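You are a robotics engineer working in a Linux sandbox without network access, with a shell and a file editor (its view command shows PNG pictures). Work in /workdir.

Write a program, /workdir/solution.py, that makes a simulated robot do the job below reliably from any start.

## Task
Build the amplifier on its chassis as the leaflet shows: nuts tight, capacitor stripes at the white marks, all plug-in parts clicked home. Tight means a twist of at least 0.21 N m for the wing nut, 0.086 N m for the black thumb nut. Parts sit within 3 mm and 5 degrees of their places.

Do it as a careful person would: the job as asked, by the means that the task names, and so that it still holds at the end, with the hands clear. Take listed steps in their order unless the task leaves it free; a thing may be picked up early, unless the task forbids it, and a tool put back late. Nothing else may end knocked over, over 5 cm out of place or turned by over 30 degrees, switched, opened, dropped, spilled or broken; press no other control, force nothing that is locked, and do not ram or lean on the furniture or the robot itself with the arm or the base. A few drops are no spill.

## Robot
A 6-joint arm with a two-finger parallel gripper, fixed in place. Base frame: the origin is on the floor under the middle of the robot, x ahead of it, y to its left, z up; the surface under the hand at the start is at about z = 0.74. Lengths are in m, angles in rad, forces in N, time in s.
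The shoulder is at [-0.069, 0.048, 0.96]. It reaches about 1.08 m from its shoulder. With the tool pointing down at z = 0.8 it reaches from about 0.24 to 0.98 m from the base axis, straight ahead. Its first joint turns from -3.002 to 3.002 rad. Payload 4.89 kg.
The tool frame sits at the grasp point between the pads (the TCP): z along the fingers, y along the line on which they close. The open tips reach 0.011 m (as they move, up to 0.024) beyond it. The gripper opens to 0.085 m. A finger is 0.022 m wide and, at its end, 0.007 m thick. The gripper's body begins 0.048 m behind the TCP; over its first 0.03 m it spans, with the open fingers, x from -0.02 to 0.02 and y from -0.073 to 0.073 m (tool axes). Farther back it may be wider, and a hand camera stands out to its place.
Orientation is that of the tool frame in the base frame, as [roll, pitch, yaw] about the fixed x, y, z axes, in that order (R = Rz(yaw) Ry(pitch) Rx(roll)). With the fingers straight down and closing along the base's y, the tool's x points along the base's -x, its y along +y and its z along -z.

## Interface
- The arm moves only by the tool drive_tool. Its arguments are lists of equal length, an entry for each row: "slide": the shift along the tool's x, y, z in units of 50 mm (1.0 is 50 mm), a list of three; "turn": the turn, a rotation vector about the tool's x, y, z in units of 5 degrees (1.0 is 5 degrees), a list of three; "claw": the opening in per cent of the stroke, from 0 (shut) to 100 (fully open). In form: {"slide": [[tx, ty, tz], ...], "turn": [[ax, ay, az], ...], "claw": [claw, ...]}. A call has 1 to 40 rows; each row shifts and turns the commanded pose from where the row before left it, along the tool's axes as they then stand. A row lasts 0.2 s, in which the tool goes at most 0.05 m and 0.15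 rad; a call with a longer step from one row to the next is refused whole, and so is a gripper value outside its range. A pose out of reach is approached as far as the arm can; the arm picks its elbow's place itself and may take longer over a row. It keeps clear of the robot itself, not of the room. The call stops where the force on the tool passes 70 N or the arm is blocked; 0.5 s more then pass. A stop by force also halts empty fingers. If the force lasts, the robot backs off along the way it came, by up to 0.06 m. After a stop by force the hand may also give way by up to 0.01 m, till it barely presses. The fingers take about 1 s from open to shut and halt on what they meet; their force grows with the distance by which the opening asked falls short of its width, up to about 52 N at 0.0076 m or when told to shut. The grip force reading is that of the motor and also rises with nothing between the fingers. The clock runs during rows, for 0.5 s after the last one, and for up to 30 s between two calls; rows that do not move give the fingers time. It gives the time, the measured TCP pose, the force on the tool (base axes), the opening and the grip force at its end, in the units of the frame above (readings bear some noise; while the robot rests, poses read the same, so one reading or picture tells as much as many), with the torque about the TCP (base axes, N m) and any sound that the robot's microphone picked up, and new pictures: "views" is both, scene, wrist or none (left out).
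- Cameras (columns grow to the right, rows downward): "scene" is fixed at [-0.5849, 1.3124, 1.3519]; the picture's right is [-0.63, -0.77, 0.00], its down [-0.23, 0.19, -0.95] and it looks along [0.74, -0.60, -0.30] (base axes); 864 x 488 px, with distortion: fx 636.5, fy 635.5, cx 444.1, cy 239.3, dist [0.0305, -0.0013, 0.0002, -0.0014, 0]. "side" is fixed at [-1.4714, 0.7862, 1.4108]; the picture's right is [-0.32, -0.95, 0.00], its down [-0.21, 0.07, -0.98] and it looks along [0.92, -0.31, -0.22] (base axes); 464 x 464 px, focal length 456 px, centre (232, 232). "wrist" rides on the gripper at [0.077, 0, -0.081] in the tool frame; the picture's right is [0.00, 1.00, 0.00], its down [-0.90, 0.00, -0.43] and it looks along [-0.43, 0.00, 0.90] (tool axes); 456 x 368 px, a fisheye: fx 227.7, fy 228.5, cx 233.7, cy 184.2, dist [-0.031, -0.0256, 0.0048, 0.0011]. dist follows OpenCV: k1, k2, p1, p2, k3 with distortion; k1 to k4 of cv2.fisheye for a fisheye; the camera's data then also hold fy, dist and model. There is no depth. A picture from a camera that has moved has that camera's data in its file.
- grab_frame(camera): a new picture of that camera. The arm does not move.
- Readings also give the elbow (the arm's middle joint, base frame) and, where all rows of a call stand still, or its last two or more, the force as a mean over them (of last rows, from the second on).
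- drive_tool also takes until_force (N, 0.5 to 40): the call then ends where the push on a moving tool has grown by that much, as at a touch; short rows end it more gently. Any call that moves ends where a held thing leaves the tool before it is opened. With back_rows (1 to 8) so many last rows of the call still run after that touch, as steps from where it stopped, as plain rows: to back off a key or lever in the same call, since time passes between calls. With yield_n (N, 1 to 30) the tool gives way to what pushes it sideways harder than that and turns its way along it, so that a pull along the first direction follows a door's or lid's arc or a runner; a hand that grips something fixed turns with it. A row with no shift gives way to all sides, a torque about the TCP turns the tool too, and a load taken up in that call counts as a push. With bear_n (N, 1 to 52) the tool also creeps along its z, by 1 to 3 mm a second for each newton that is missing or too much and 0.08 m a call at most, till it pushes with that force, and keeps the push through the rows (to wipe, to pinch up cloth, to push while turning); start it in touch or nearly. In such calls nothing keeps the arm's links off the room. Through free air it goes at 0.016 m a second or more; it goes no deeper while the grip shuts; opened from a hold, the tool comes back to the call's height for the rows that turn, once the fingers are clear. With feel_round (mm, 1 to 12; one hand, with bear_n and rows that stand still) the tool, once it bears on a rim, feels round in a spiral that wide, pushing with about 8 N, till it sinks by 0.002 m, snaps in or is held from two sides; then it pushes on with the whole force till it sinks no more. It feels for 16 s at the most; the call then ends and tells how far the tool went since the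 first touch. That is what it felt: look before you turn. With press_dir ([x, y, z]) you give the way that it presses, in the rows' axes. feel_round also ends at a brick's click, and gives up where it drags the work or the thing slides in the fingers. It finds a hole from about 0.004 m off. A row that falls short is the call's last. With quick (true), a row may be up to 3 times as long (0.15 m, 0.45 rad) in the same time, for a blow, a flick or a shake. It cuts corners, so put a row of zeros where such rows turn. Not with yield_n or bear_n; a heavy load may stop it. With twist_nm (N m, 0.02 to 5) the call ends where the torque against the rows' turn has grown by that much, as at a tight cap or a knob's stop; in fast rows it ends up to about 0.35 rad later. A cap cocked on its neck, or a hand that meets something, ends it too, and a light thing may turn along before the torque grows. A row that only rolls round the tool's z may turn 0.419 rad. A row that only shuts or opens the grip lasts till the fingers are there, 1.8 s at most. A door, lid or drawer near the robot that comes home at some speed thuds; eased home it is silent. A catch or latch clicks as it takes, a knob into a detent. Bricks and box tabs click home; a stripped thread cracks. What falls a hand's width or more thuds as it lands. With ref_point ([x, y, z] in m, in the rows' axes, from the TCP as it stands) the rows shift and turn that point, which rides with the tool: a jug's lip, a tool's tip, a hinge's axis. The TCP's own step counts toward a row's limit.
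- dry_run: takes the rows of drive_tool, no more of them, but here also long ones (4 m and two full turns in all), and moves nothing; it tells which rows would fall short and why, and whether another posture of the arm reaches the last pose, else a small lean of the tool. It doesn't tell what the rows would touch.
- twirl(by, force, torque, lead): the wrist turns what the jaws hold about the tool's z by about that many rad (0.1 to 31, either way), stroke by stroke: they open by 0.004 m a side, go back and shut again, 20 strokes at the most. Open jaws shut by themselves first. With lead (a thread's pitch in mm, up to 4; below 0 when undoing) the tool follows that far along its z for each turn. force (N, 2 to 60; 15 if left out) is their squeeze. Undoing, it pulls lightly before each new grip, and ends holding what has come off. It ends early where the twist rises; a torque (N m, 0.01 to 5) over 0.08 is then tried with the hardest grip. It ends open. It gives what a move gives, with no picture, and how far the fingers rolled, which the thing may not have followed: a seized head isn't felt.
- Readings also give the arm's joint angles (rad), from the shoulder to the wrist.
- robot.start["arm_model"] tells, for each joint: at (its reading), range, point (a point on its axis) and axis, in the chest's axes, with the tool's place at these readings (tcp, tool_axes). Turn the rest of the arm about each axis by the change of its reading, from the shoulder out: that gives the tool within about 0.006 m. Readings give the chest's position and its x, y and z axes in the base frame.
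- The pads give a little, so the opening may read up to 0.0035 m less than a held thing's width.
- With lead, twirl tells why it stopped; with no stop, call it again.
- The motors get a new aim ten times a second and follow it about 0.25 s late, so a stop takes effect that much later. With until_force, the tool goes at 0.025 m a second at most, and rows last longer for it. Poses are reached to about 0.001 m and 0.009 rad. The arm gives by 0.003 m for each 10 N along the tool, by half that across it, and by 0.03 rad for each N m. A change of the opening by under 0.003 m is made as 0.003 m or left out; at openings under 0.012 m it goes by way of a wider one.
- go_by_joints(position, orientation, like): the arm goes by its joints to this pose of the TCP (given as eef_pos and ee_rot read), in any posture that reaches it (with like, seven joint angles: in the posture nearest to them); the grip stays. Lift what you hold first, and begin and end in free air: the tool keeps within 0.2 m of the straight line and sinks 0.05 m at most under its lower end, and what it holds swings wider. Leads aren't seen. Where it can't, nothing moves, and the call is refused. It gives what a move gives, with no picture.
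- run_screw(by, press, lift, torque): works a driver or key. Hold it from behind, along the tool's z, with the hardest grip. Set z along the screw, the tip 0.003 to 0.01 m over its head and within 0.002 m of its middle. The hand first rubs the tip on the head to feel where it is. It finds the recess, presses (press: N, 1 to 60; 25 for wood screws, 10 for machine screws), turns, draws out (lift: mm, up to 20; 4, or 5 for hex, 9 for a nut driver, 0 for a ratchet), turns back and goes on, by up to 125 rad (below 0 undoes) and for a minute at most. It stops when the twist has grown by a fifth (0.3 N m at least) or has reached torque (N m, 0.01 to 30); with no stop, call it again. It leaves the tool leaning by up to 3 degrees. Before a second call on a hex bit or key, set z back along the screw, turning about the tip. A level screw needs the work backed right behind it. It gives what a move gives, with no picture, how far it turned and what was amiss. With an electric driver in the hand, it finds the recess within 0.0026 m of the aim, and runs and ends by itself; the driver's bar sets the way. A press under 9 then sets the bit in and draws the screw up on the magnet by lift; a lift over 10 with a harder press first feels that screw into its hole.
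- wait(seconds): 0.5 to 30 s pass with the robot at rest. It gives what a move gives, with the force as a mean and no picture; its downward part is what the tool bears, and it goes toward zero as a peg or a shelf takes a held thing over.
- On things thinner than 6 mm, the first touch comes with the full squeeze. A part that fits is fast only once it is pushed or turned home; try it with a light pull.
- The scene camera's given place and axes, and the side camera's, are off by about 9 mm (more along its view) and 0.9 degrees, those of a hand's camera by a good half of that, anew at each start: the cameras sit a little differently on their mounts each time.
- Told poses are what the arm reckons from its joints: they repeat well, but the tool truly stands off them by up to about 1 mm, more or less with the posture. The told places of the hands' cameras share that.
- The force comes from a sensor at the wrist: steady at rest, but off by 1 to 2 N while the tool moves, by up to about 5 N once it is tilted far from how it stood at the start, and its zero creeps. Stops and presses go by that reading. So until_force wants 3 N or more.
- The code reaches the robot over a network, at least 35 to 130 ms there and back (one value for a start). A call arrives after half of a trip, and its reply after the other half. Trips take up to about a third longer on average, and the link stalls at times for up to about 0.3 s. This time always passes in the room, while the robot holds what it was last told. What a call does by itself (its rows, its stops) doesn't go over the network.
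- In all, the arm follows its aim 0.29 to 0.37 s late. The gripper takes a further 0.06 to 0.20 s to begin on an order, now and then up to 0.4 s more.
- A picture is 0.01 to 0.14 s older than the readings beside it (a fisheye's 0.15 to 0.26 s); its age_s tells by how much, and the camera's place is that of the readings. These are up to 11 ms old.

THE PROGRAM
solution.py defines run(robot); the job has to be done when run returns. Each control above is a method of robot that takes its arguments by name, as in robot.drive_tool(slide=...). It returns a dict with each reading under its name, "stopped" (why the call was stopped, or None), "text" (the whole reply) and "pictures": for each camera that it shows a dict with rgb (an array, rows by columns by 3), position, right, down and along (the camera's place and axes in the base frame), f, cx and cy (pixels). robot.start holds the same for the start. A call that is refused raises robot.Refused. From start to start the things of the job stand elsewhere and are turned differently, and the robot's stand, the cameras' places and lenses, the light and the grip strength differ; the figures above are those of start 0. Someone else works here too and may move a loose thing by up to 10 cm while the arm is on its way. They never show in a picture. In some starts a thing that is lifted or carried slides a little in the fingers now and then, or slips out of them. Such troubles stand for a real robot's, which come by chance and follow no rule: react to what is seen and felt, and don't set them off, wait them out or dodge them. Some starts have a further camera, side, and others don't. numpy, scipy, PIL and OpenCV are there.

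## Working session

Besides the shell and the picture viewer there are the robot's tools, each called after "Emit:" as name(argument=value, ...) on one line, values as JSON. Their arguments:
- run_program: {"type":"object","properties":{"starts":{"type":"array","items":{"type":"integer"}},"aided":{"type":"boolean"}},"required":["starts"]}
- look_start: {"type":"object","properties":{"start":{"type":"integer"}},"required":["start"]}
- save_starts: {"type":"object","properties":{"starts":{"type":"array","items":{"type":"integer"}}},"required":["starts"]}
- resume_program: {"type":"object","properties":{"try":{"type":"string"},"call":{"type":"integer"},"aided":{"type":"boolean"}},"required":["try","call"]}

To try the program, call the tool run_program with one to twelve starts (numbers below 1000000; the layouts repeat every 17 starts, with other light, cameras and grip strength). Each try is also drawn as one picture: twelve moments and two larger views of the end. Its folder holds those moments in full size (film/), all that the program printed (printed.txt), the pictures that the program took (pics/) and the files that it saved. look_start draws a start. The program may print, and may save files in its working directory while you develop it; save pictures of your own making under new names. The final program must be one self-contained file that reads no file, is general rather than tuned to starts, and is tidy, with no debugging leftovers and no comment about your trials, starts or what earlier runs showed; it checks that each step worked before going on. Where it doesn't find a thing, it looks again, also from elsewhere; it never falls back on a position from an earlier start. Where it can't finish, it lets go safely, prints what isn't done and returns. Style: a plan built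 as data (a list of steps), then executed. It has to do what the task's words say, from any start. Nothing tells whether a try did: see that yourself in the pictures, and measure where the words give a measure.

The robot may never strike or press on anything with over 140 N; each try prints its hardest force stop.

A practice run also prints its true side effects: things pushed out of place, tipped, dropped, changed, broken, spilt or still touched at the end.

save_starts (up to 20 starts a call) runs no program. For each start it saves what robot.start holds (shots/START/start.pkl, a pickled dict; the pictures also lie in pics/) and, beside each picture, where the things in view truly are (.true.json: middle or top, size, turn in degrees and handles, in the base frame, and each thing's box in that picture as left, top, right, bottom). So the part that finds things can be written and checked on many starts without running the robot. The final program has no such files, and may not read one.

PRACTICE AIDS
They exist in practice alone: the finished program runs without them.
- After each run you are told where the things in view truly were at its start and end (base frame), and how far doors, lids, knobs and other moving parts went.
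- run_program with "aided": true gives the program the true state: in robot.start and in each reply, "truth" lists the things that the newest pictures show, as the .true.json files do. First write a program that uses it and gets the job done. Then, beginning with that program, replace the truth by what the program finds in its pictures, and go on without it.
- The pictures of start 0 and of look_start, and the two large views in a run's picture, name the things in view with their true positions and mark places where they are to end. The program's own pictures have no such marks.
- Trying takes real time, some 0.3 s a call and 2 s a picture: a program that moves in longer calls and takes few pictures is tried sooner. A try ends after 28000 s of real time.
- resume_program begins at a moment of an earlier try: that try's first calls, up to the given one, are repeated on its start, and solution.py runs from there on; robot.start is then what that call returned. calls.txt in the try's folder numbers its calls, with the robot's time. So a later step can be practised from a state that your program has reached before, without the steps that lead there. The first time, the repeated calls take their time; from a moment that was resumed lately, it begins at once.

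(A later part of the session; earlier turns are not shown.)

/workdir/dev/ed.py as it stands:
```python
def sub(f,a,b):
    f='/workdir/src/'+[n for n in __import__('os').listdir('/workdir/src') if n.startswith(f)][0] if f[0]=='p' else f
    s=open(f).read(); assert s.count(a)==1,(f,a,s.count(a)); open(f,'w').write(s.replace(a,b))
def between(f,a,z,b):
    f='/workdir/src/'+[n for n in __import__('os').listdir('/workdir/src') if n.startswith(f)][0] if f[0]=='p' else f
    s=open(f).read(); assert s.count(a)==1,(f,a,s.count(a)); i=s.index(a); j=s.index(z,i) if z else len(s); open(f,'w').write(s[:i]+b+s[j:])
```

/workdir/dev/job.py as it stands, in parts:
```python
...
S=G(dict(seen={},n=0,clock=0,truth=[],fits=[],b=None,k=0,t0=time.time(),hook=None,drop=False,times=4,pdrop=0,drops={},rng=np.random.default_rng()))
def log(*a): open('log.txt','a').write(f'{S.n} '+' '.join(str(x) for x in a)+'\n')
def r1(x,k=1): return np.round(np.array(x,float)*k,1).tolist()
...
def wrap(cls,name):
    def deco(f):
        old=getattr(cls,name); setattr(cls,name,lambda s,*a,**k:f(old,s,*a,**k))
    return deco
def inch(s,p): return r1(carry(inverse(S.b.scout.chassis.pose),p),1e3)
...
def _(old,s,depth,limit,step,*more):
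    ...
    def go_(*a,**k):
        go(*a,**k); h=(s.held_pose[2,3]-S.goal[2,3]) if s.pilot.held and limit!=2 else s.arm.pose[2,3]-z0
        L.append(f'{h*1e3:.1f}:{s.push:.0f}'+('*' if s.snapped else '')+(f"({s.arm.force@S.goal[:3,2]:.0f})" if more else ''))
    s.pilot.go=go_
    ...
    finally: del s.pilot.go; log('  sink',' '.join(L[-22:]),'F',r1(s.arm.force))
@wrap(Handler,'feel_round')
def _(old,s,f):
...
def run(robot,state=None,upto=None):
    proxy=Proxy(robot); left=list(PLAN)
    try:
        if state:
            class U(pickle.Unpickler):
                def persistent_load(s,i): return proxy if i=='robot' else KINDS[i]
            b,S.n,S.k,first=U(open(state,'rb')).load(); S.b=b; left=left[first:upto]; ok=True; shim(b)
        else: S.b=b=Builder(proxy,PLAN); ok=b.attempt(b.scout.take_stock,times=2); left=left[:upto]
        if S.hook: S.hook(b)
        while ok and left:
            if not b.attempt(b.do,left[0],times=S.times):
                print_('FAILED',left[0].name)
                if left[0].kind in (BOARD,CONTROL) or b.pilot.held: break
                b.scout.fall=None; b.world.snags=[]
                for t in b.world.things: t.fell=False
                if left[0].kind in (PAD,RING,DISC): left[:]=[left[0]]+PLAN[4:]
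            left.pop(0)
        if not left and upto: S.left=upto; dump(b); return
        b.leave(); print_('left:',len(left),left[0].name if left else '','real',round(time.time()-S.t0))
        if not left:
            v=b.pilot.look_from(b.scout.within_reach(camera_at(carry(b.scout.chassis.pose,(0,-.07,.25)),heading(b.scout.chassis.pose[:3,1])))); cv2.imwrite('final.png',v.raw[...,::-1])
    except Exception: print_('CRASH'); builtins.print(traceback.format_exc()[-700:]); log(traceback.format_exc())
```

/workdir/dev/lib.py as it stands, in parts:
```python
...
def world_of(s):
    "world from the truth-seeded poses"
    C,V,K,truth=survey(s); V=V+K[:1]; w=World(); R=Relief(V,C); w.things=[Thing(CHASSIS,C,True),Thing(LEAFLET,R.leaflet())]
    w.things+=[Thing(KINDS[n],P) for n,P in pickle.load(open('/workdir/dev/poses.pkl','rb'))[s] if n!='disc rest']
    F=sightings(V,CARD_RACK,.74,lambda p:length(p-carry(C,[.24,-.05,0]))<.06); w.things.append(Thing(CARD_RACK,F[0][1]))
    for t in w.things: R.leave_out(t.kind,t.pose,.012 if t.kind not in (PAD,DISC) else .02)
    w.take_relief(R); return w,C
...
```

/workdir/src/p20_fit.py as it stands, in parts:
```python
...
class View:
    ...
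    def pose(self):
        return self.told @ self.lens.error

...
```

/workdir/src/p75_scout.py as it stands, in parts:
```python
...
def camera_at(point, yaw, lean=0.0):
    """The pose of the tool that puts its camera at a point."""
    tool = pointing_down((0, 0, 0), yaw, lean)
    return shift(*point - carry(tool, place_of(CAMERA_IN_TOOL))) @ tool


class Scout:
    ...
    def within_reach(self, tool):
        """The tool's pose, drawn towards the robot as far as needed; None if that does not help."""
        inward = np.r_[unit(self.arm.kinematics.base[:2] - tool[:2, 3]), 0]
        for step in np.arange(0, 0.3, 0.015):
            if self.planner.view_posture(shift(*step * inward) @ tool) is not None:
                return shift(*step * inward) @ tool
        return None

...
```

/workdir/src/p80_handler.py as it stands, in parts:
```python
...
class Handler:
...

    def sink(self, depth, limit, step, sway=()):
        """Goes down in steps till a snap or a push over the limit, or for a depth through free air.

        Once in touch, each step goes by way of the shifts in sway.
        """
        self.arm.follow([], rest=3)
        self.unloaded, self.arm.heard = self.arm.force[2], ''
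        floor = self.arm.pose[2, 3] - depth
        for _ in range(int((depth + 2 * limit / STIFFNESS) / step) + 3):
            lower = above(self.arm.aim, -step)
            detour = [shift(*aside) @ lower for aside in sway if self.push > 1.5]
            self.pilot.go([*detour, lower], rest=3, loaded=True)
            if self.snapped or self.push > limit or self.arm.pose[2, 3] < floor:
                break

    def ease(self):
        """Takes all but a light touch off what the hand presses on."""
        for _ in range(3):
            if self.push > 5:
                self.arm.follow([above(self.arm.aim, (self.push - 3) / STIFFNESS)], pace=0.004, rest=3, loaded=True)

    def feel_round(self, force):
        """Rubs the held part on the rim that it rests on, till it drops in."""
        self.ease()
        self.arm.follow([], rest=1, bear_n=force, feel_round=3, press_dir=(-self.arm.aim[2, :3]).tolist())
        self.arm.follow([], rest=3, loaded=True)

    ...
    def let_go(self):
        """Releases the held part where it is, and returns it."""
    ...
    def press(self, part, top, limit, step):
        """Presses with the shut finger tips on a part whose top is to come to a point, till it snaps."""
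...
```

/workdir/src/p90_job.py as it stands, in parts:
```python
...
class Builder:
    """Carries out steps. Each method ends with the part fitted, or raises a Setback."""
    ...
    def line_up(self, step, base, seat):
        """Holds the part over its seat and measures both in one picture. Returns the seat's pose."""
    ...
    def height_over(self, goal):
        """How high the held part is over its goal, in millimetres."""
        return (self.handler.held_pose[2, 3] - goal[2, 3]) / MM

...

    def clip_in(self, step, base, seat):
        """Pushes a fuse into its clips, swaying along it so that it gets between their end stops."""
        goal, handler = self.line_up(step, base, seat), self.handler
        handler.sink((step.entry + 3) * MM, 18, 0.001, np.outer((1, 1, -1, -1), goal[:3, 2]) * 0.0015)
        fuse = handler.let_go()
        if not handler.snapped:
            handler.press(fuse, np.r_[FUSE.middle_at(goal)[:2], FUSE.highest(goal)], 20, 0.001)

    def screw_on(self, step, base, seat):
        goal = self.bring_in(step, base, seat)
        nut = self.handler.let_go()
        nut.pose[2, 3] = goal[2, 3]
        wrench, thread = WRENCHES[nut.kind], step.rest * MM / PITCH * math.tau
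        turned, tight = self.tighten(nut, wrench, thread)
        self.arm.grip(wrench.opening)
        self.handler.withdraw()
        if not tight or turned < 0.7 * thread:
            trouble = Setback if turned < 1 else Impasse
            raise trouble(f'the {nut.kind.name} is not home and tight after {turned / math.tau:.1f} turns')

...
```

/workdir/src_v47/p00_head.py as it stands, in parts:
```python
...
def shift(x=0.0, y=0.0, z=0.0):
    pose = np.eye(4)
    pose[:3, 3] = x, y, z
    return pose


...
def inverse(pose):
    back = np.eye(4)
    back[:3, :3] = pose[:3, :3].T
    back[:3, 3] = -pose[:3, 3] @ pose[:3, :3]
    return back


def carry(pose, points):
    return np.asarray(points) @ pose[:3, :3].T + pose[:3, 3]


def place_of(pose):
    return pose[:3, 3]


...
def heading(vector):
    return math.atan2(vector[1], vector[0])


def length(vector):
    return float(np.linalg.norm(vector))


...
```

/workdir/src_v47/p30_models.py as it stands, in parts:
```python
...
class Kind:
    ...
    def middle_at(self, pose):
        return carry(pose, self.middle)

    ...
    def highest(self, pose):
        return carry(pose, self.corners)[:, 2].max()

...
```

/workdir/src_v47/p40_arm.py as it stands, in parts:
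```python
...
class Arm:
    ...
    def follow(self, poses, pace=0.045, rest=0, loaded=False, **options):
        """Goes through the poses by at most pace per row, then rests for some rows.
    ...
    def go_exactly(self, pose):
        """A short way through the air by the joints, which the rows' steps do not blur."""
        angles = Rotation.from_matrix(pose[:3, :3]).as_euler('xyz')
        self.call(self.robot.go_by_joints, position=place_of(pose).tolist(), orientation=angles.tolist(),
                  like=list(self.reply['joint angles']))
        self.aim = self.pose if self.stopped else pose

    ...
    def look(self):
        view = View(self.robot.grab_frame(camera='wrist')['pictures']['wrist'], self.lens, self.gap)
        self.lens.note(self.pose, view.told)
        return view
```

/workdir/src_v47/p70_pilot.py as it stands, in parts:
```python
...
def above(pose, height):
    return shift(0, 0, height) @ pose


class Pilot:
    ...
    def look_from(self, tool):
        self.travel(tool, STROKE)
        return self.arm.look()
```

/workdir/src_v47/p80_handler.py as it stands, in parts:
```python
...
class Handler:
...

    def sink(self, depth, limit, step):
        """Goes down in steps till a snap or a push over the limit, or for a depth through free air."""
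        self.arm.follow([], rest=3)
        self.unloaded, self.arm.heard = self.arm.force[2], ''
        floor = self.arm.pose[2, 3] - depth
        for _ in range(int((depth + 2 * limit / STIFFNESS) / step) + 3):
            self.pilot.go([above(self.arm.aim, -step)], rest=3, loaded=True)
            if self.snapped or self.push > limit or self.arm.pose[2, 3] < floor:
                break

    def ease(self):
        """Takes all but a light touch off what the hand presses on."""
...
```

```bash
cd /workdir; cat > solution.py <<'EOF'
import sys; sys.path.insert(0,'/workdir/dev')
import job
from job import *
def clip_in(s,step,base,seat):
    goal,h=s.line_up(step,base,seat),s.handler
    B=base.pose[:3,:3]
    def rep(tag,look=False):
        t=''
        r=s.arm.reply
        if look:
            s.arm.look(); u=min((u for u in S.truth if 'ceramic' in u['name']),key=lambda u:length(np.array(u['centre'])-FUSE.middle_at(goal))); t=(r1(carry(inverse(base.pose),np.array(u['centre'])),1e3),u['tilt'])
        log(tag,'aim',r1((place_of(s.arm.aim@inverse(s.pilot.hold))-place_of(goal))@B,1e3),'at',r1((place_of(h.held_pose)-place_of(goal))@B,1e3),'F',r1(s.arm.force@B),'T',r1(np.array(r['torque'])@B,1e3)[:2],t,'gap',s.arm.gap,s.arm.heard)
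    sg=-1 if 'back' in step.name else 1
    s.arm.heard=''
    for d in [0,-.7*sg,sg,2*sg]:
        s.arm.go_exactly(above(shift(*d*MM*B[:,0])@goal@s.pilot.hold,.0065)); rep(f'start {d}'); s.arm.follow([],rest=3); rep('rested',True); z=s.arm.force[2]
        for _ in range(14):
            s.pilot.go([above(s.arm.aim,-.001)],rest=3,loaded=True); rep('down')
            if h.snapped or s.arm.force[2]-z>19: break
        rep('end',True)
        if h.snapped: break
        for _ in range(30):
            s.pilot.go([above(s.arm.aim,.002)],rest=3,loaded=True); rep('up')
            if s.height_over(goal)>6: break
    h.let_go()
Builder.clip_in=clip_in
def run(robot):
    offs=[1.0,-1.3]
    for s,o in zip(PLAN[7:9],offs): s.seat=shift(o*MM,0,0)@s.seat
    log('OFFS',offs); S.times=1
    job.run(robot,state='/workdir/runs/050_start100/st0785.pkl',upto=9)
    b=S.b; v=b.pilot.look_from(b.scout.within_reach(camera_at(carry(b.scout.chassis.pose,(-.02,-.03,.15)),heading(b.scout.chassis.pose[:3,1])))); cv2.imwrite('final.png',v.raw[...,::-1])
    log([(u['name'],inch(0,np.array(u['centre'])),u['tilt']) for u in S.truth if 'fuse' in u['name'] or 'main' in u['name'] or 'chassis' in u['name']])
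EOF
```

```text
(no output)
```

Emit:
resume_program(try="050_start100", call=785, aided=true)

```text
start 100: the program ran to its end; ended at 1792 s after 251 calls; force stops 0; side effects: none; picture: runs/055_start100/film.png
truly, at the start (base frame, m): rubber pad middle [0.185, 0.609, 0.762], turned -41.0 degrees; ring transformer middle [0.261, 0.787, 0.755], turned 78.0 degrees; clamp disc middle [0.242, 0.673, 0.762], turned -41.0 degrees; green main board middle [0.862, 0.278, 0.753], turned 36.0 degrees; wing nut middle [0.413, 0.607, 0.746], turned 8.0 degrees; black thumb nut middle [0.13, 0.555, 0.748], turned -15.0 degrees; black thumb nut middle [0.157, 0.713, 0.748], turned -172.0 degrees; yellow fuse cover middle [0.686, 0.186, 0.749], turned -51.0 degrees; blue relay middle [0.059, 0.477, 0.746], turned 30.0 degrees; striped capacitor middle [0.38, 0.13, 0.752], turned 136.0 degrees; striped capacitor middle [0.588, 0.054, 0.752], turned 65.0 degrees; red amplifier card middle [0.597, 0.44, 0.747], turned -85.0 degrees; red amplifier card middle [0.723, 0.386, 0.747], turned -145.0 degrees; blue control board middle [0.535, 0.482, 0.755], turned 144.0 degrees; grey ribbed knob middle [0.5, 0.12, 0.748], turned 61.0 degrees; grey ribbed knob middle [0.612, 0.317, 0.748], turned -100.0 degrees
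truly, at the end (base frame, m): rubber pad middle [0.333, 0.5, 0.75], turned -14.0 degrees; ring transformer middle [0.333, 0.5, 0.767], turned 62.0 degrees; clamp disc middle [0.333, 0.5, 0.784], turned -58.0 degrees; green main board middle [0.449, 0.383, 0.773], turned -45.0 degrees; wing nut middle [0.333, 0.5, 0.794], turned 88.0 degrees; black thumb nut middle [0.425, 0.494, 0.772], turned -19.0 degrees; black thumb nut middle [0.474, 0.272, 0.772], turned -24.0 degrees; white ceramic fuse middle [0.388, 0.418, 0.777], turned -45.0 degrees; white ceramic fuse middle [0.374, 0.401, 0.777], turned -45.0 degrees; yellow fuse cover middle [0.686, 0.186, 0.749], turned -51.0 degrees; blue relay middle [0.059, 0.477, 0.746], turned 30.0 degrees; striped capacitor middle [0.38, 0.13, 0.752], turned 136.0 degrees; striped capacitor middle [0.588, 0.054, 0.752], turned 65.0 degrees; red amplifier card middle [0.597, 0.44, 0.747], turned -85.0 degrees; red amplifier card middle [0.723, 0.386, 0.747], turned -145.0 degrees; blue control board middle [0.535, 0.482, 0.755], turned 144.0 degrees
```

```bash
cd /workdir; cut -c1-170 runs/055_start100/log.txt | sed 's/gap 0.0318//; s/aim \[[^]]*\] //'
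```

```text
0 OFFS [1.0, -1.3]
785 == back fuse clock 0 real 0
795  examine fuse->fuse merit 0.80 at [496.6, 34.5, 13.1] moved [0.2, 0.3, -0.0] z [1.0, -0.0, 0.0]  | true amic fuse d[-0.5, 0.3, 0.3] tilt 14
795  take cost -0.32 lean 0/0 w32 tip [-1.0, 0.0, 16.0]
804    hover [0.1, -0.1, -0.0] 0.22 last 0.27  F [-0.2, 0.6, -0.7]
808   hold [0.4, 0.0, -0.1] [0.0, -0.0, -0.1] 0.19 [1.2, 0.0, -1.1] [0.2, 0.0, -0.2] 0.19 | true amic fuse d[-0.2, -0.5, -0.0] tilt 14
809   lined up: off [0.4, -0.4] [0.5, -3.8, 1.0]
809   base [-0.6, -1.0, -0.0] 0.61
810 start 0 at [0.6, -0.2, 6.5] F [-0.8, 0.1, -0.7] T [-13.7, -155.6]   
812 rested at [0.6, -0.2, 6.5] F [-0.8, 0.4, -0.7] T [-56.3, -99.2] ([-64.7, -18.5, 17.8], 14)  
813 down at [0.6, -0.4, 5.3] F [-0.5, -0.1, -0.6] T [-70.3, -127.5]   
814 down at [0.4, -0.4, 4.9] F [-0.2, -3.0, 1.2] T [-126.7, -198.4]   
815 down at [0.5, -0.4, 4.7] F [-0.9, -0.4, 1.9] T [-41.9, -184.0]   
816 down at [0.6, -0.5, 4.2] F [-0.7, -0.6, 3.3] T [-42.0, -141.5]   
817 down at [0.3, -0.6, 3.6] F [-1.0, -1.6, 5.8] T [-56.0, -184.0]   
818 down at [0.3, -0.6, 3.6] F [-1.2, -1.5, 7.3] T [-77.3, -177.0]   
819 down at [0.3, -0.6, 3.6] F [-1.4, -2.1, 9.8] T [-84.2, -226.5]   
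820 down at [0.3, -0.5, 3.3] F [-1.5, -2.4, 11.6] T [-84.2, -212.4]   
821 down at [0.2, -0.4, 2.6] F [-1.1, -2.9, 13.0] T [-84.6, -99.2]   
822 down at [0.1, -0.4, 2.1] F [-1.1, -3.2, 13.6] T [-77.4, -134.6]   
823 down at [0.3, -0.3, 1.5] F [-1.2, -3.5, 14.3] T [-105.7, -134.7]   
824 down at [0.4, -0.2, 1.5] F [-0.9, -4.1, 17.0] T [-141.1, -99.4]   
825 down at [0.3, -0.2, 1.4] F [-0.8, -4.8, 19.5] T [-176.6, -50.0]   
826 end at [0.3, -0.2, 1.4] F [-0.8, -4.8, 19.5] T [-176.6, -50.0] ([-64.7, -18.5, 13.8], 14)  
827 up at [0.3, -0.2, 1.4] F [-0.7, -3.6, 14.7] T [-141.5, 27.9]   
828 up at [0.3, -0.3, 1.4] F [-0.5, -2.3, 9.6] T [-113.3, 70.4]   
829 up at [0.3, -0.3, 1.4] F [-0.3, -0.9, 4.6] T [-49.3, -77.9]   
830 up at [0.3, -0.3, 1.4] F [-0.2, 0.3, -0.3] T [-49.4, -49.6]   
831 up at [0.3, -0.3, 1.6] F [-0.5, 0.8, -6.0] T [7.5, -134.3]   
832 up at [0.2, -0.2, 5.8] F [-1.2, 0.6, -0.1] T [-105.5, -191.2]   
833 up at [0.2, -0.5, 7.6] F [-0.8, 0.0, -0.5] T [-6.6, -162.7]   
834 start 0.7 at [1.1, 0.2, 6.4] F [-0.9, 0.1, -0.3] T [-42.1, -127.4]   
836 rested at [1.1, 0.2, 6.4] F [-1.0, 0.3, -0.1] T [-63.2, -162.8] ([-63.3, -18.5, 18.8], 14)  
837 down at [1.0, 0.2, 5.5] F [-0.7, 0.3, -0.5] T [-56.2, -113.3]   
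838 down at [1.0, -0.2, 4.8] F [-0.5, -0.7, 0.0] T [-176.6, -50.0]   
839 down at [1.0, -0.3, 4.4] F [-0.7, 0.1, 1.4] T [-105.6, -148.8]   
840 down at [1.2, -0.3, 3.3] F [-0.6, -0.1, 3.0] T [-28.1, -70.8]   
841 down at [1.2, -0.3, 3.0] F [-0.5, -0.6, 4.5] T [-63.5, -35.5]   
842 down at [1.2, -0.3, 3.0] F [-0.5, -0.8, 5.1] T [-56.4, -42.6]   
843 down at [1.1, -0.3, 2.5] F [-0.9, -1.4, 7.2] T [-56.4, -70.9]   
844 down at [0.9, -0.5, 1.9] F [-0.9, -1.9, 8.4] T [-77.4, -120.4]   
845 down at [1.0, -0.5, 1.9] F [-0.8, -2.3, 10.1] T [-98.7, -99.3]   
846 down at [0.9, -0.5, 1.8] F [-0.7, -2.9, 12.6] T [-106.0, -35.7]   
847 down at [0.9, -0.5, 1.8] F [-0.6, -3.6, 15.1] T [-134.2, -64.0]   
848 down at [0.9, -0.4, 1.8] F [-0.8, -4.3, 17.7] T [-155.6, -0.5]   
849 down at [0.9, -0.4, 1.8] F [-0.9, -4.9, 20.2] T [-155.4, -71.2]   
850 end at [0.9, -0.4, 1.8] F [-0.9, -4.9, 20.2] T [-155.4, -71.2] ([-63.3, -18.5, 14.8], 14)  
851 up at [0.9, -0.5, 1.8] F [-0.8, -3.6, 15.2] T [-141.3, -42.8]   
852 up at [0.9, -0.5, 1.8] F [-0.5, -2.3, 10.2] T [-92.2, 77.5]   
853 up at [0.9, -0.5, 1.8] F [-0.4, -1.0, 5.2] T [-49.4, -35.5]   
854 up at [0.9, -0.5, 1.8] F [-0.6, 0.2, 0.4] T [-13.9, -70.8]   
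855 up at [0.9, -0.5, 2.0] F [-0.9, 0.6, -5.3] T [14.6, -169.7]   
856 up at [1.1, -0.1, 5.6] F [-0.7, 0.5, -0.8] T [-155.2, -127.7]   
857 up at [1.1, -0.2, 7.7] F [-1.2, 0.2, -0.4] T [-27.7, -212.2]   
858 start -1 at [-1.1, -0.2, 6.7] F [-0.6, 0.4, -0.8] T [-49.1, -120.4]   
860 rested at [-1.0, -0.1, 6.7] F [-0.6, 0.4, -0.6] T [-42.1, -99.1] ([-66.1, -18.5, 19.8], 14)  
861 down at [-1.2, 0.1, 5.7] F [-0.6, 0.2, -0.3] T [-34.9, -162.7]   
862 down at [-1.0, -0.3, 4.6] F [-0.6, -0.5, 0.0] T [-35.0, -120.3]   
863 down at [-1.1, -0.3, 4.1] F [-0.5, -0.1, 1.3] T [-13.8, -113.2]   
864 down at [-1.0, -0.3, 3.5] F [-0.9, -0.4, 3.1] T [28.7, -141.3]   
865 down at [-1.0, -0.3, 3.1] F [-0.9, -0.8, 4.4] T [28.7, -141.3]   
866 down at [-1.0, -0.3, 3.1] F [-0.9, -1.0, 5.1] T [-20.7, -162.7]   
867 down at [-1.1, -0.4, 2.3] F [-0.8, -1.3, 7.7] T [-91.6, -106.3]   
868 down at [-1.1, -0.3, 1.4] F [-0.8, -1.5, 8.0] T [-112.8, -113.5]   
869 down at [-1.1, -0.3, 1.1] F [-1.0, -1.9, 9.8] T [-112.8, -127.6]   
870 down at [-1.2, -0.3, 1.0] F [-0.9, -2.7, 12.7] T [-155.3, -99.5]   
871 down at [-1.2, -0.3, 1.0] F [-1.0, -2.7, 12.7] T [-162.3, -106.5]   
872 down at [-1.2, -0.3, 1.0] F [-1.0, -3.4, 15.4] T [-155.2, -127.7]   
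873 down at [-1.1, -0.3, 1.0] F [-1.1, -4.1, 18.0] T [-190.6, -120.8]   
874 down at [-1.1, -0.3, 0.9] F [-1.2, -4.8, 20.5] T [-183.6, -85.4]   
875 end at [-1.1, -0.3, 0.9] F [-1.2, -4.8, 20.5] T [-183.6, -85.4] ([-66.1, -18.5, 13.8], 14)  
876 up at [-1.1, -0.3, 0.9] F [-1.1, -4.1, 18.0] T [-190.5, -134.9]   
877 up at [-1.1, -0.3, 0.9] F [-1.0, -2.7, 13.0] T [-176.5, -106.6]   
878 up at [-1.1, -0.3, 0.9] F [-0.9, -1.5, 8.0] T [-126.9, -141.8]   
879 up at [-1.1, -0.3, 1.0] F [-0.7, -0.1, 3.0] T [-98.6, -141.7]   
880 up at [-1.1, -0.3, 1.1] F [-0.6, 0.7, -2.5] T [-70.3, -127.5]   
881 up at [-1.0, -0.4, 4.4] F [-1.0, -0.2, -2.4] T [-41.8, -198.1]   
882 up at [-1.0, -0.2, 6.3] F [-0.4, 0.2, -0.4] T [-28.1, -70.8]   
883 start -2 at [-2.0, -0.7, 6.4] F [-0.9, 0.4, -0.2] T [-63.2, -148.7]   
885 rested at [-2.0, -0.7, 6.4] F [-0.8, 0.3, -0.3] T [-63.2, -134.5] ([-66.8, -19.2, 18.8], 14)  
886 down at [-2.4, 0.5, 5.3] F [-1.0, 0.2, -0.1] T [-70.3, -155.8]   
887 down at [-2.4, -0.1, 4.4] F [-1.0, -1.3, -0.1] T [-162.1, -177.3]   
888 down at [-2.4, -0.1, 4.0] F [-0.6, -0.2, 0.7] T [-84.7, -56.8]   
889 down at [-2.3, -0.2, 3.6] F [-0.5, 0.4, 1.5] T [-84.7, -56.8]   
890 down at [-2.3, -0.2, 3.3] F [-0.5, -0.1, 3.9] T [-98.8, -56.9]   
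891 down at [-2.3, -0.2, 3.2] F [-0.4, -0.9, 6.9] T [-141.3, -28.7]   
892 down at [-2.2, -0.2, 2.6] F [-0.7, -1.3, 8.1] T [-112.9, -85.2]   
893 down at [-2.2, -0.2, 2.3] F [-0.9, -1.5, 8.9] T [-84.6, -99.2]   
894 down at [-2.2, -0.2, 1.6] F [-0.9, -1.8, 10.6] T [-141.0, -127.7]   
895 down at [-2.2, -0.2, 1.6] F [-1.2, -2.3, 12.2] T [-176.5, -106.6]   
896 down at [-2.1, -0.2, 1.5] F [-1.5, -2.9, 14.6] T [-169.2, -156.1]   
897 down at [-2.1, -0.2, 1.5] F [-1.7, -3.5, 17.2] T [-176.3, -177.3]   
898 down at [-2.1, -0.2, 1.5] F [-1.9, -4.1, 19.6] T [-232.7, -219.9]   
899 end at [-2.1, -0.2, 1.5] F [-1.9, -4.1, 19.6] T [-232.7, -219.9] ([-66.8, -19.2, 14.8], 14)  
900 up at [-2.1, -0.2, 1.5] F [-1.7, -2.9, 14.7] T [-176.0, -262.1]   
901 up at [-2.1, -0.2, 1.5] F [-1.6, -1.5, 9.7] T [-154.9, -240.9]   
902 up at [-2.1, -0.2, 1.5] F [-1.5, -0.3, 4.7] T [-112.4, -240.7]   
903 up at [-2.1, -0.2, 1.6] F [-1.0, 0.8, -0.2] T [-98.3, -240.7]   
904 up at [-2.2, -0.1, 3.5] F [-0.7, 1.1, -1.2] T [-141.0, -156.0]   
905 up at [-2.2, -0.3, 5.5] F [-0.8, 0.7, -0.6] T [-140.9, -170.1]   
906 up at [-2.2, -0.1, 7.4] F [-1.0, 0.2, -0.8] T [-56.1, -169.9]   
909 == front fuse clock 1605 real 372
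919  examine fuse->fuse merit 0.67 at [483.1, 64.8, 13.1] moved [0.3, -0.0, 0.0] z [1.0, -0.0, -0.0]  | true amic fuse d[0.2, 0.6, 0.3] tilt 15
919  take cost -0.32 lean 0/0 w32 tip [-1.0, 0.0, 16.0]
928    hover [-0.0, -0.3, -0.0] 0.15 last 0.45  F [-0.2, 0.5, -0.6]
932   hold [0.5, 0.1, -0.1] [0.0, 0.0, -0.0] 0.13 [6.0, 0.1, 2.2] [-0.1, 0.0, 0.2] 0.20 | true amic fuse d[-0.4, -0.4, 0.4] tilt 15
933   lined up: off [-0.3, -0.4] [4.3, 3.5, 0.0]
933   base [0.2, 0.0, -0.0] 0.65
934 start 0 at [-0.3, -0.2, 6.6] F [-0.3, 0.4, -0.6] T [-56.3, -70.9]   
936 rested at [-0.2, -0.2, 6.5] F [-0.3, 0.6, -0.5] T [-77.6, -63.9] ([-67.6, -41.2, 17.8], 15)  
937 down at [-0.3, -0.2, 5.4] F [-1.1, 0.4, -0.5] T [-41.6, -226.4]   
938 down at [-0.2, -0.1, 4.9] F [-1.4, 0.2, 0.9] T [-91.0, -262.0]   
939 down at [-0.2, -0.4, 4.7] F [-1.4, 0.1, 2.1] T [-76.8, -261.9]   
940 down at [-0.2, -0.4, 4.2] F [-1.2, -0.4, 3.7] T [-84.1, -198.3]   
941 down at [-0.2, -0.5, 3.9] F [-1.4, -1.1, 6.2] T [-91.1, -233.7]   
942 down at [-0.2, -0.5, 3.8] F [-1.5, -1.4, 7.2] T [-91.2, -205.4]   
943 down at [-0.3, -0.5, 3.5] F [-1.4, -1.7, 9.4] T [-133.7, -191.4]   
944 down at [-0.3, -0.5, 3.5] F [-1.3, -2.5, 12.8] T [-155.0, -156.1]   
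945 down at [-0.3, -0.2, 3.1] F [-1.4, -2.8, 14.1] T [-126.8, -141.9]   
946 down at [-0.3, -0.2, 3.0] F [-1.5, -3.1, 14.9] T [-183.2, -170.4]   
947 down at [-0.0, -0.4, 1.5] F [-0.9, -2.9, 14.7] T [-148.3, -64.2]   
948 down at [-0.1, -0.5, 1.5] F [-1.4, -3.6, 17.4] T [-204.6, -121.0]   
949 down at [-0.1, -0.4, 1.4] F [-1.6, -4.2, 19.9] T [-162.1, -149.1]   
950 end at [-0.1, -0.4, 1.4] F [-1.6, -4.2, 19.9] T [-162.1, -149.1] ([-66.9, -40.5, 13.8], 15)  
951 up at [-0.1, -0.4, 1.4] F [-1.4, -3.0, 15.0] T [-112.2, -255.0]   
952 up at [-0.1, -0.4, 1.4] F [-1.3, -1.7, 9.9] T [-126.9, -113.6]   
953 up at [-0.1, -0.4, 1.4] F [-1.2, -0.4, 4.7] T [-91.2, -205.4]   
954 up at [-0.1, -0.4, 1.4] F [-1.1, 0.7, -0.3] T [-41.7, -212.3]   
955 up at [-0.1, -0.5, 1.5] F [-0.7, 1.0, -6.2] T [-63.0, -162.9]   
956 up at [-0.0, -0.3, 5.4] F [-0.3, 0.0, -1.2] T [-77.5, -78.1]   
957 up at [-0.0, -0.3, 7.6] F [-0.5, 0.1, -0.9] T [-27.9, -113.2]   
958 start -0.7 at [-0.1, -0.4, 6.3] F [-0.5, 0.6, -0.6] T [-119.8, -120.6]   
960 rested at [-0.1, -0.4, 6.4] F [-0.5, 0.5, -0.6] T [-98.5, -127.6] ([-66.9, -40.5, 18.8], 16)  
961 down at [-1.3, 0.1, 5.4] F [-1.3, 0.7, -0.7] T [-119.4, -219.6]   
962 down at [-0.7, -0.1, 4.6] F [-1.8, -0.9, -0.5] T [-147.8, -191.5]   
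963 down at [-0.6, -0.2, 4.2] F [-1.1, -0.3, 1.0] T [-83.8, -283.1]   
964 down at [-0.5, -0.1, 3.5] F [-1.0, 0.0, 2.7] T [-98.3, -198.3]   
965 down at [-0.5, -0.1, 3.3] F [-1.0, -0.3, 3.9] T [-98.3, -198.3]   
966 down at [-0.4, -0.1, 2.6] F [-1.0, -0.6, 6.1] T [-147.7, -219.7]   
967 down at [-0.4, -0.1, 2.5] F [-1.1, -0.9, 7.3] T [-98.2, -226.6]   
968 down at [-0.4, -0.3, 2.0] F [-1.0, -1.2, 8.4] T [-133.6, -205.5]   
969 down at [-0.4, -0.3, 1.5] F [-0.9, -1.5, 9.7] T [-140.7, -198.5]   
970 down at [-0.4, -0.3, 1.5] F [-1.2, -2.2, 12.3] T [-133.6, -219.7]   
971 down at [-0.6, -0.1, 1.4] F [-1.3, -2.8, 15.0] T [-182.7, -311.8]   
972 down at [-0.6, -0.1, 1.4] F [-1.3, -3.5, 17.6] T [-182.8, -283.5]   
973 down at [-0.7, -0.1, 1.4] F [-1.4, -4.1, 20.2] T [-204.3, -219.9]   
974 end at [-0.7, -0.1, 1.4] F [-1.4, -4.1, 20.2] T [-204.3, -219.9] ([-67.6, -41.2, 13.8], 15)  
975 up at [-0.6, -0.1, 1.4] F [-1.3, -2.9, 15.2] T [-154.6, -255.1]   
976 up at [-0.6, -0.1, 1.4] F [-1.1, -1.5, 10.1] T [-133.8, -163.1]   
977 up at [-0.6, -0.1, 1.5] F [-1.0, -0.2, 4.9] T [-84.3, -155.9]   
978 up at [-0.7, -0.2, 1.5] F [-0.9, 0.9, -0.2] T [-84.1, -212.4]   
979 up at [-0.6, -0.1, 1.5] F [-0.5, 1.2, -6.0] T [-112.6, -156.0]   
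980 up at [-0.5, 0.0, 5.6] F [-0.8, 0.3, -1.4] T [-70.3, -113.4]   
981 up at [-0.3, -0.1, 7.6] F [-0.8, 0.5, -0.8] T [-119.6, -163.1]   
982 start 1 at [0.6, 0.2, 6.7] F [-0.9, 0.4, -0.9] T [-84.3, -155.9]   
984 rested at [0.6, 0.1, 6.7] F [-0.7, 0.5, -0.8] T [-63.1, -148.7] ([-66.9, -40.5, 19.8], 15)  
985 down at [0.4, -0.0, 5.6] F [-1.3, 0.5, -0.5] T [-91.1, -233.7]   
986 down at [0.4, -0.1, 4.7] F [-0.8, -0.9, -0.3] T [-48.9, -177.0]   
987 down at [0.9, -0.3, 4.0] F [-1.2, -1.0, 1.4] T [-13.4, -198.0]   
988 down at [1.2, -0.3, 3.4] F [-0.9, -0.3, 2.3] T [-56.0, -169.9]   
989 down at [1.2, -0.3, 3.3] F [-1.0, -0.7, 4.2] T [-84.1, -198.3]   
990 down at [0.9, -0.3, 2.7] F [-1.0, -1.0, 6.1] T [-91.2, -205.4]   
991 down at [1.0, -0.3, 2.8] F [-1.1, -1.3, 7.3] T [-126.5, -212.6]   
992 down at [1.1, -0.2, 1.8] F [-1.2, -1.6, 8.5] T [-119.5, -205.5]   
993 down at [1.0, -0.1, 0.8] F [-1.0, -1.7, 9.3] T [-105.5, -148.9]   
994 down at [1.0, -0.1, 0.8] F [-1.0, -1.7, 9.2] T [-112.5, -170.1]   
995 down at [1.0, -0.1, 0.8] F [-1.2, -2.3, 12.0] T [-133.7, -177.3]   
996 down at [1.0, -0.1, 0.7] F [-1.3, -3.0, 14.5] T [-126.7, -156.0]   
997 down at [1.0, -0.1, 0.7] F [-1.3, -3.6, 17.1] T [-147.8, -191.5]   
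998 down at [1.0, -0.1, 0.7] F [-1.4, -4.3, 19.7] T [-169.2, -142.0]   
999 end at [1.0, -0.1, 0.7] F [-1.4, -4.3, 19.7] T [-169.2, -142.0] ([-65.5, -40.4, 13.8], 15)  
1000 up at [1.0, -0.1, 0.7] F [-1.3, -3.1, 15.4] T [-147.8, -177.3]   
1001 up at [1.0, -0.1, 0.7] F [-1.1, -1.7, 10.0] T [-105.4, -177.2]   
1002 up at [1.0, -0.2, 0.7] F [-1.0, -0.5, 5.0] T [-91.4, -148.8]   
1003 up at [1.0, -0.2, 0.7] F [-0.9, 0.3, 1.9] T [-77.3, -134.6]   
1004 up at [1.0, -0.2, 0.7] F [-0.7, 0.9, -3.6] T [-70.0, -184.1]   
1005 up at [1.2, -0.2, 4.6] F [-0.6, 0.3, -4.2] T [-169.2, -142.0]   
1006 up at [1.2, -0.3, 6.6] F [-0.8, 0.3, -1.1] T [-77.2, -162.9]   
1007 start 2 at [1.9, -0.0, 6.4] F [-1.1, 0.5, -0.7] T [-70.0, -184.1]   
1009 rested at [1.9, -0.0, 6.5] F [-1.0, 0.6, -0.7] T [-105.5, -163.0] ([-65.5, -40.4, 19.8], 15)  
1010 down at [2.0, 0.1, 5.5] F [-0.8, 0.8, -0.6] T [-63.2, -134.6]   
1011 down at [2.1, 0.0, 4.6] F [-0.9, -0.8, 0.4] T [-112.4, -198.4]   
1012 down at [2.1, -0.1, 4.2] F [-1.1, -0.2, 1.7] T [-77.0, -219.5]   
1013 down at [2.3, -0.2, 3.5] F [-1.3, 0.0, 3.6] T [-76.9, -233.6]   
1014 down at [2.3, -0.2, 3.5] F [-1.6, -0.5, 5.6] T [-126.4, -255.0]   
1015 down at [2.3, -0.2, 3.4] F [-1.9, -1.1, 8.0] T [-112.1, -297.4]   
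1016 down at [2.0, -0.2, 3.0] F [-2.1, -1.5, 9.3] T [-97.9, -311.5]   
1017 down at [2.0, -0.2, 2.7] F [-2.0, -1.7, 10.1] T [-112.0, -311.5]   
1018 down at [1.9, -0.1, 2.0] F [-1.9, -1.6, 11.4] T [-175.9, -248.1]   
1019 down at [1.9, -0.1, 1.7] F [-1.8, -1.8, 12.5] T [-154.6, -269.3]   
1020 down at [1.9, 0.0, 1.3] F [-1.9, -2.3, 14.3] T [-161.8, -233.9]   
1021 down at [1.9, 0.0, 1.2] F [-1.6, -3.2, 17.7] T [-190.1, -219.9]   
1022 down at [1.8, 0.0, 1.1] F [-1.5, -3.9, 20.3] T [-218.6, -177.6]   
1023 end at [1.8, 0.0, 1.1] F [-1.5, -3.9, 20.3] T [-218.6, -177.6] ([-65.5, -40.4, 14.8], 15)  
1024 up at [1.8, 0.0, 1.1] F [-1.4, -2.7, 15.3] T [-197.3, -198.7]   
1025 up at [1.8, 0.0, 1.1] F [-1.1, -1.3, 10.2] T [-134.0, -106.6]   
1026 up at [1.8, -0.0, 1.1] F [-0.9, -0.1, 5.0] T [-84.3, -141.7]   
1027 up at [1.8, -0.0, 1.1] F [-0.9, 0.9, -0.0] T [-91.4, -134.7]   
1028 up at [2.1, 0.0, 3.3] F [-1.1, 0.7, -1.8] T [-77.2, -162.9]   
1029 up at [1.8, 0.2, 5.3] F [-0.7, 0.9, -0.9] T [-133.8, -149.0]   
1030 up at [1.9, 0.0, 7.1] F [-0.7, 0.6, -0.8] T [-70.2, -141.7]   
1036 [('green main board', [47.1, 0.1, 32.8], 0), ('white ceramic fuse', [-20.7, -18.5, 36.8], 14), ('white ceramic fuse', [-18.5, -40.4, 36.8], 15), ('yellow fuse cover'
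```

```bash
cd /workdir; python - <<'EOF'
import glob,re
rows=[]
for f in sorted(glob.glob('runs/0[345]*/log.txt')):
    if int(f[5:8])>50: continue
    L=open(f).read().split('\n'); cur=None
    for l in L:
        m=re.search(r'== (.*) clock',l)
        if m: cur=dict(run=f[5:-8],name=m.group(1)) if m.group(1) in('back fuse','front fuse') else None
        if not cur: continue
        m=re.search(r'hold \[([^]]*)\]',l)
        if m: cur['hy']=float(m.group(1).split(',')[1]); cur['hx']=float(m.group(1).split(',')[0])
        m=re.search(r'lined up: off \[([^]]*)\] \[([^]]*)\]',l)
        if m: cur['off']=float(m.group(1).split(',')[0]); cur['rot']=m.group(2)
        if 'off' in cur and ('pressed' in l or 'does not click' in l): cur['ok']='pressed' in l; rows.append(cur); cur=None
for n in ('back fuse','front fuse'):
    print(n,' '.join(f"{r['off']:+.1f}{'' if r['ok'] else 'X'}({r['run'][1:3]}_{r['run'][9:]},{r['hy']:+.1f})" for r in sorted(rows,key=lambda r:r['off']) if r['name']==n))
EOF
```

```text
back fuse -0.5(50_94,-0.1) -0.4(48_87,-0.2) -0.3X(50_105,+0.2) -0.2(48_79,+0.0) -0.2(48_89,-0.1) -0.1(48_78,-0.2) -0.1(50_100,+0.2) -0.1(50_104,-0.1) +0.0(48_86,-0.0) +0.0(50_98,-0.3) +0.1(48_93,+0.2) +0.1(50_101,+0.0) +0.1(50_95,+0.4) +0.1(50_96,+0.4) +0.1X(50_97,-0.3) +0.2(48_83,+0.4) +0.2(50_105,+0.2) +0.2X(50_97,-0.2) +0.3(50_103,-0.0) +0.4X(50_101,+0.1) +0.6X(50_100,+0.1) +0.6(50_102,-0.0)
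front fuse -0.6(50_97,-0.2) -0.4(48_83,+0.3) -0.4(50_103,+0.1) -0.4(50_105,+0.2) -0.4(50_98,+0.1) -0.3(48_89,-0.1) -0.2X(48_93,-0.2) -0.2(50_104,-0.1) -0.1(48_86,+0.0) -0.1(50_96,+0.3) -0.0(50_101,+0.2) -0.0(50_102,-0.0) -0.0(50_94,+0.1) +0.0(50_95,+0.3) +0.1(48_78,-0.4) +0.3(48_93,+0.1) +0.3(50_100,+0.1) +0.4(48_79,-0.1) +0.4(48_87,-0.2)
```

```bash
cd /workdir; cat > /tmp/e3.py <<'EOF'
import sys; sys.path.insert(0,'/workdir/dev')
from ed import *
between('p90',"    def clip_in(self","    def screw_on(",'''    def clip_in(self, step, base, seat):
        """A fuse has hardly any play between its end stops. So it comes down off its middle, which
        gets one end into its clip, slides up to that end's stop, and is then pressed home."""
        goal, handler = self.line_up(step, base, shift(0.0012) @ seat), self.handler
        handler.sink((step.entry + 3) * MM, 20, 0.002)
        if not handler.snapped:
            handler.shove(-base.pose[:3, 0], 0.0032, 14)
        fuse, seated = handler.let_go(), base.pose @ seat
        if not handler.snapped:
            handler.press(fuse, np.r_[FUSE.middle_at(seated)[:2], FUSE.highest(seated)], 22, 0.001)

''')
sub('p90',"        goal, handler = self.line_up(step, base, shift(0.0012) @ seat), self.handler\n","        handler = self.handler\n        self.line_up(step, base, shift(0.0012) @ seat)\n")
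between('p80',"    def sink(self","    def ease(",'''    def sink(self, depth, limit, step):
        """Goes down in steps till a snap or a push over the limit, or for a depth through free air."""
        self.arm.follow([], rest=3)
        self.unloaded, self.arm.heard = self.arm.force[2], ''
        floor = self.arm.pose[2, 3] - depth
        for _ in range(int((depth + 2 * limit / STIFFNESS) / step) + 3):
            self.pilot.go([above(self.arm.aim, -step)], rest=3, loaded=True)
            if self.snapped or self.push > limit or self.arm.pose[2, 3] < floor:
                break

''')
sub('p80',"    def feel_round(self",'''    def shove(self, way, reach, limit):
        """Slides the held part along a level way till it meets a stop, and takes that load off."""
        self.ease()
        start, unloaded, load = place_of(self.arm.pose), self.arm.force, 0.0
        for _ in range(int((reach + 1.5 * limit / STIFFNESS) / MM) + 1):
            self.pilot.go([shift(*way * MM) @ self.arm.aim], rest=3, loaded=True)
            load = (unloaded - self.arm.force) @ way
            if load > limit or (place_of(self.arm.pose) - start) @ way > reach:
                break
        self.pilot.go([shift(*-way * load / STIFFNESS) @ self.arm.aim], pace=0.002, rest=3, loaded=True)

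    def feel_round(self''')
sub('/workdir/dev/job.py',"""+(f"({s.arm.force@S.goal[:3,2]:.0f})" if more else ''))""",")")
sub('/workdir/dev/job.py',"@wrap(Handler,'feel_round')","""@wrap(Handler,'shove')
def _(old,s,way,*a):
    L=[]; go=s.pilot.go; p0=place_of(s.arm.pose)
    def go_(*a,**k):
        go(*a,**k); L.append(f'{(place_of(s.arm.pose)-p0)@way*1e3:.1f}:{-s.arm.force@way:.0f}({s.push:.0f})'+('*' if s.snapped else ''))
    s.pilot.go=go_
    try: old(s,way,*a)
    finally: del s.pilot.go; log('  shove',' '.join(L))
@wrap(Handler,'feel_round')""")
EOF
python /tmp/e3.py
cat > solution.py <<'EOF'
import sys; sys.path.insert(0,'/workdir/dev')
import job
from job import *
def run(robot):
    offs=[0.9,-1.0]
    for s,o in zip(PLAN[7:9],offs): s.seat=shift(o*MM,0,0)@s.seat
    log('OFFS',offs); S.times=1
    job.run(robot,state='/workdir/runs/050_start100/st0785.pkl',upto=9)
    b=S.b; v=b.pilot.look_from(b.scout.within_reach(camera_at(carry(b.scout.chassis.pose,(-.02,-.03,.15)),heading(b.scout.chassis.pose[:3,1])))); cv2.imwrite('final.png',v.raw[...,::-1])
    log([(u['name'],inch(0,np.array(u['centre'])),u['tilt']) for u in S.truth if 'fuse' in u['name'] or 'main' in u['name'] or 'chassis' in u['name']])
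EOF
```

```text
(no output)
```

Emit:
resume_program(try="050_start100", call=785, aided=true)

```text
start 100: the program ran to its end; ended at 1597 s after 102 calls; force stops 0; side effects: none; picture: runs/056_start100/film.png
truly, at the start (base frame, m): rubber pad middle [0.185, 0.609, 0.762], turned -41.0 degrees; ring transformer middle [0.261, 0.787, 0.755], turned 78.0 degrees; clamp disc middle [0.242, 0.673, 0.762], turned -41.0 degrees; green main board middle [0.862, 0.278, 0.753], turned 36.0 degrees; wing nut middle [0.413, 0.607, 0.746], turned 8.0 degrees; black thumb nut middle [0.13, 0.555, 0.748], turned -15.0 degrees; black thumb nut middle [0.157, 0.713, 0.748], turned -172.0 degrees; yellow fuse cover middle [0.686, 0.186, 0.749], turned -51.0 degrees; blue relay middle [0.059, 0.477, 0.746], turned 30.0 degrees; striped capacitor middle [0.38, 0.13, 0.752], turned 136.0 degrees; striped capacitor middle [0.588, 0.054, 0.752], turned 65.0 degrees; red amplifier card middle [0.597, 0.44, 0.747], turned -85.0 degrees; red amplifier card middle [0.723, 0.386, 0.747], turned -145.0 degrees; blue control board middle [0.535, 0.482, 0.755], turned 144.0 degrees; grey ribbed knob middle [0.5, 0.12, 0.748], turned 61.0 degrees; grey ribbed knob middle [0.612, 0.317, 0.748], turned -100.0 degrees
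truly, at the end (base frame, m): rubber pad middle [0.333, 0.5, 0.75], turned -14.0 degrees; ring transformer middle [0.332, 0.5, 0.767], turned 62.0 degrees; clamp disc middle [0.332, 0.5, 0.784], turned -58.0 degrees; green main board middle [0.449, 0.383, 0.773], turned -45.0 degrees; wing nut middle [0.332, 0.5, 0.794], turned 88.0 degrees; black thumb nut middle [0.424, 0.494, 0.772], turned -19.0 degrees; black thumb nut middle [0.473, 0.272, 0.772], turned -24.0 degrees; white ceramic fuse middle [0.389, 0.417, 0.772], turned -45.0 degrees; white ceramic fuse middle [0.374, 0.401, 0.773], turned -45.0 degrees; yellow fuse cover middle [0.686, 0.186, 0.749], turned -51.0 degrees; blue relay middle [0.059, 0.477, 0.746], turned 30.0 degrees; striped capacitor middle [0.38, 0.13, 0.752], turned 136.0 degrees; striped capacitor middle [0.588, 0.054, 0.752], turned 65.0 degrees; red amplifier card middle [0.597, 0.44, 0.747], turned -85.0 degrees; red amplifier card middle [0.723, 0.386, 0.747], turned -145.0 degrees; blue control board middle [0.535, 0.482, 0.755], turned 144.0 degrees
```

```bash
cd /workdir; grep -v "examine\|hover\|take" runs/056_start100/log.txt | cut -c1-250
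```

```text
0 OFFS [0.9, -1.0]
785 == back fuse clock 0 real 0
808   hold [0.4, 0.1, -0.1] [0.0, -0.0, -0.0] 0.20 [1.8, 0.0, -1.9] [0.0, 0.0, -0.0] 0.23 | true amic fuse d[-0.0, -0.5, 0.4] tilt 14
809   lined up: off [0.1, -0.5] [3.3, 1.5, -1.0]
809   base [-0.6, -1.0, -0.0] 0.64
816   sink 5.0:1 4.1:4 3.6:8 3.4:12 2.4:15 2.2:20 F [-3.6, -2.7, 19.5]
828   shove 0.1:3(3) 0.2:6(3) 0.2:6(3) 1.3:5(3) 2.3:5(3) 2.6:7(3) 2.8:11(3) 2.8:11(3) 2.9:14(2) 2.5:2(3)
831   PRESS
845   heard: snap
845   sink -0.7:-0 -1.8:0 -2.8:0 -3.1:2 -3.1:3 -3.3:5 -3.6:7 -4.0:9 -4.0:10 -6.2:8* F [-1.4, 0.2, 7.9]
849   pressed None
849 == front fuse clock 1530 real 159
872   hold [0.7, 0.1, -0.0] [-0.0, -0.0, 0.1] 0.27 [1.7, 0.0, -1.5] [-0.1, -0.0, 0.2] 0.37 | true amic fuse d[-1.1, -0.3, 0.3] tilt 15
873   lined up: off [0.2, -0.6] [1.0, 1.7, 0.0]
873   base [0.1, -0.1, -0.0] 0.63
879   heard: snap
879   sink 4.9:1 4.2:4 3.5:9 2.4:10 1.1:13* F [-1.5, -0.8, 12.5]
887 [('green main board', [47.0, 0.5, 32.8], 0), ('white ceramic fuse', [-19.3, -18.4, 31.8], 17), ('white ceramic fuse', [-18.4, -40.3, 32.8], 15), ('yellow fuse cover', [353.7, 30.9, 8.8], 0)]
```

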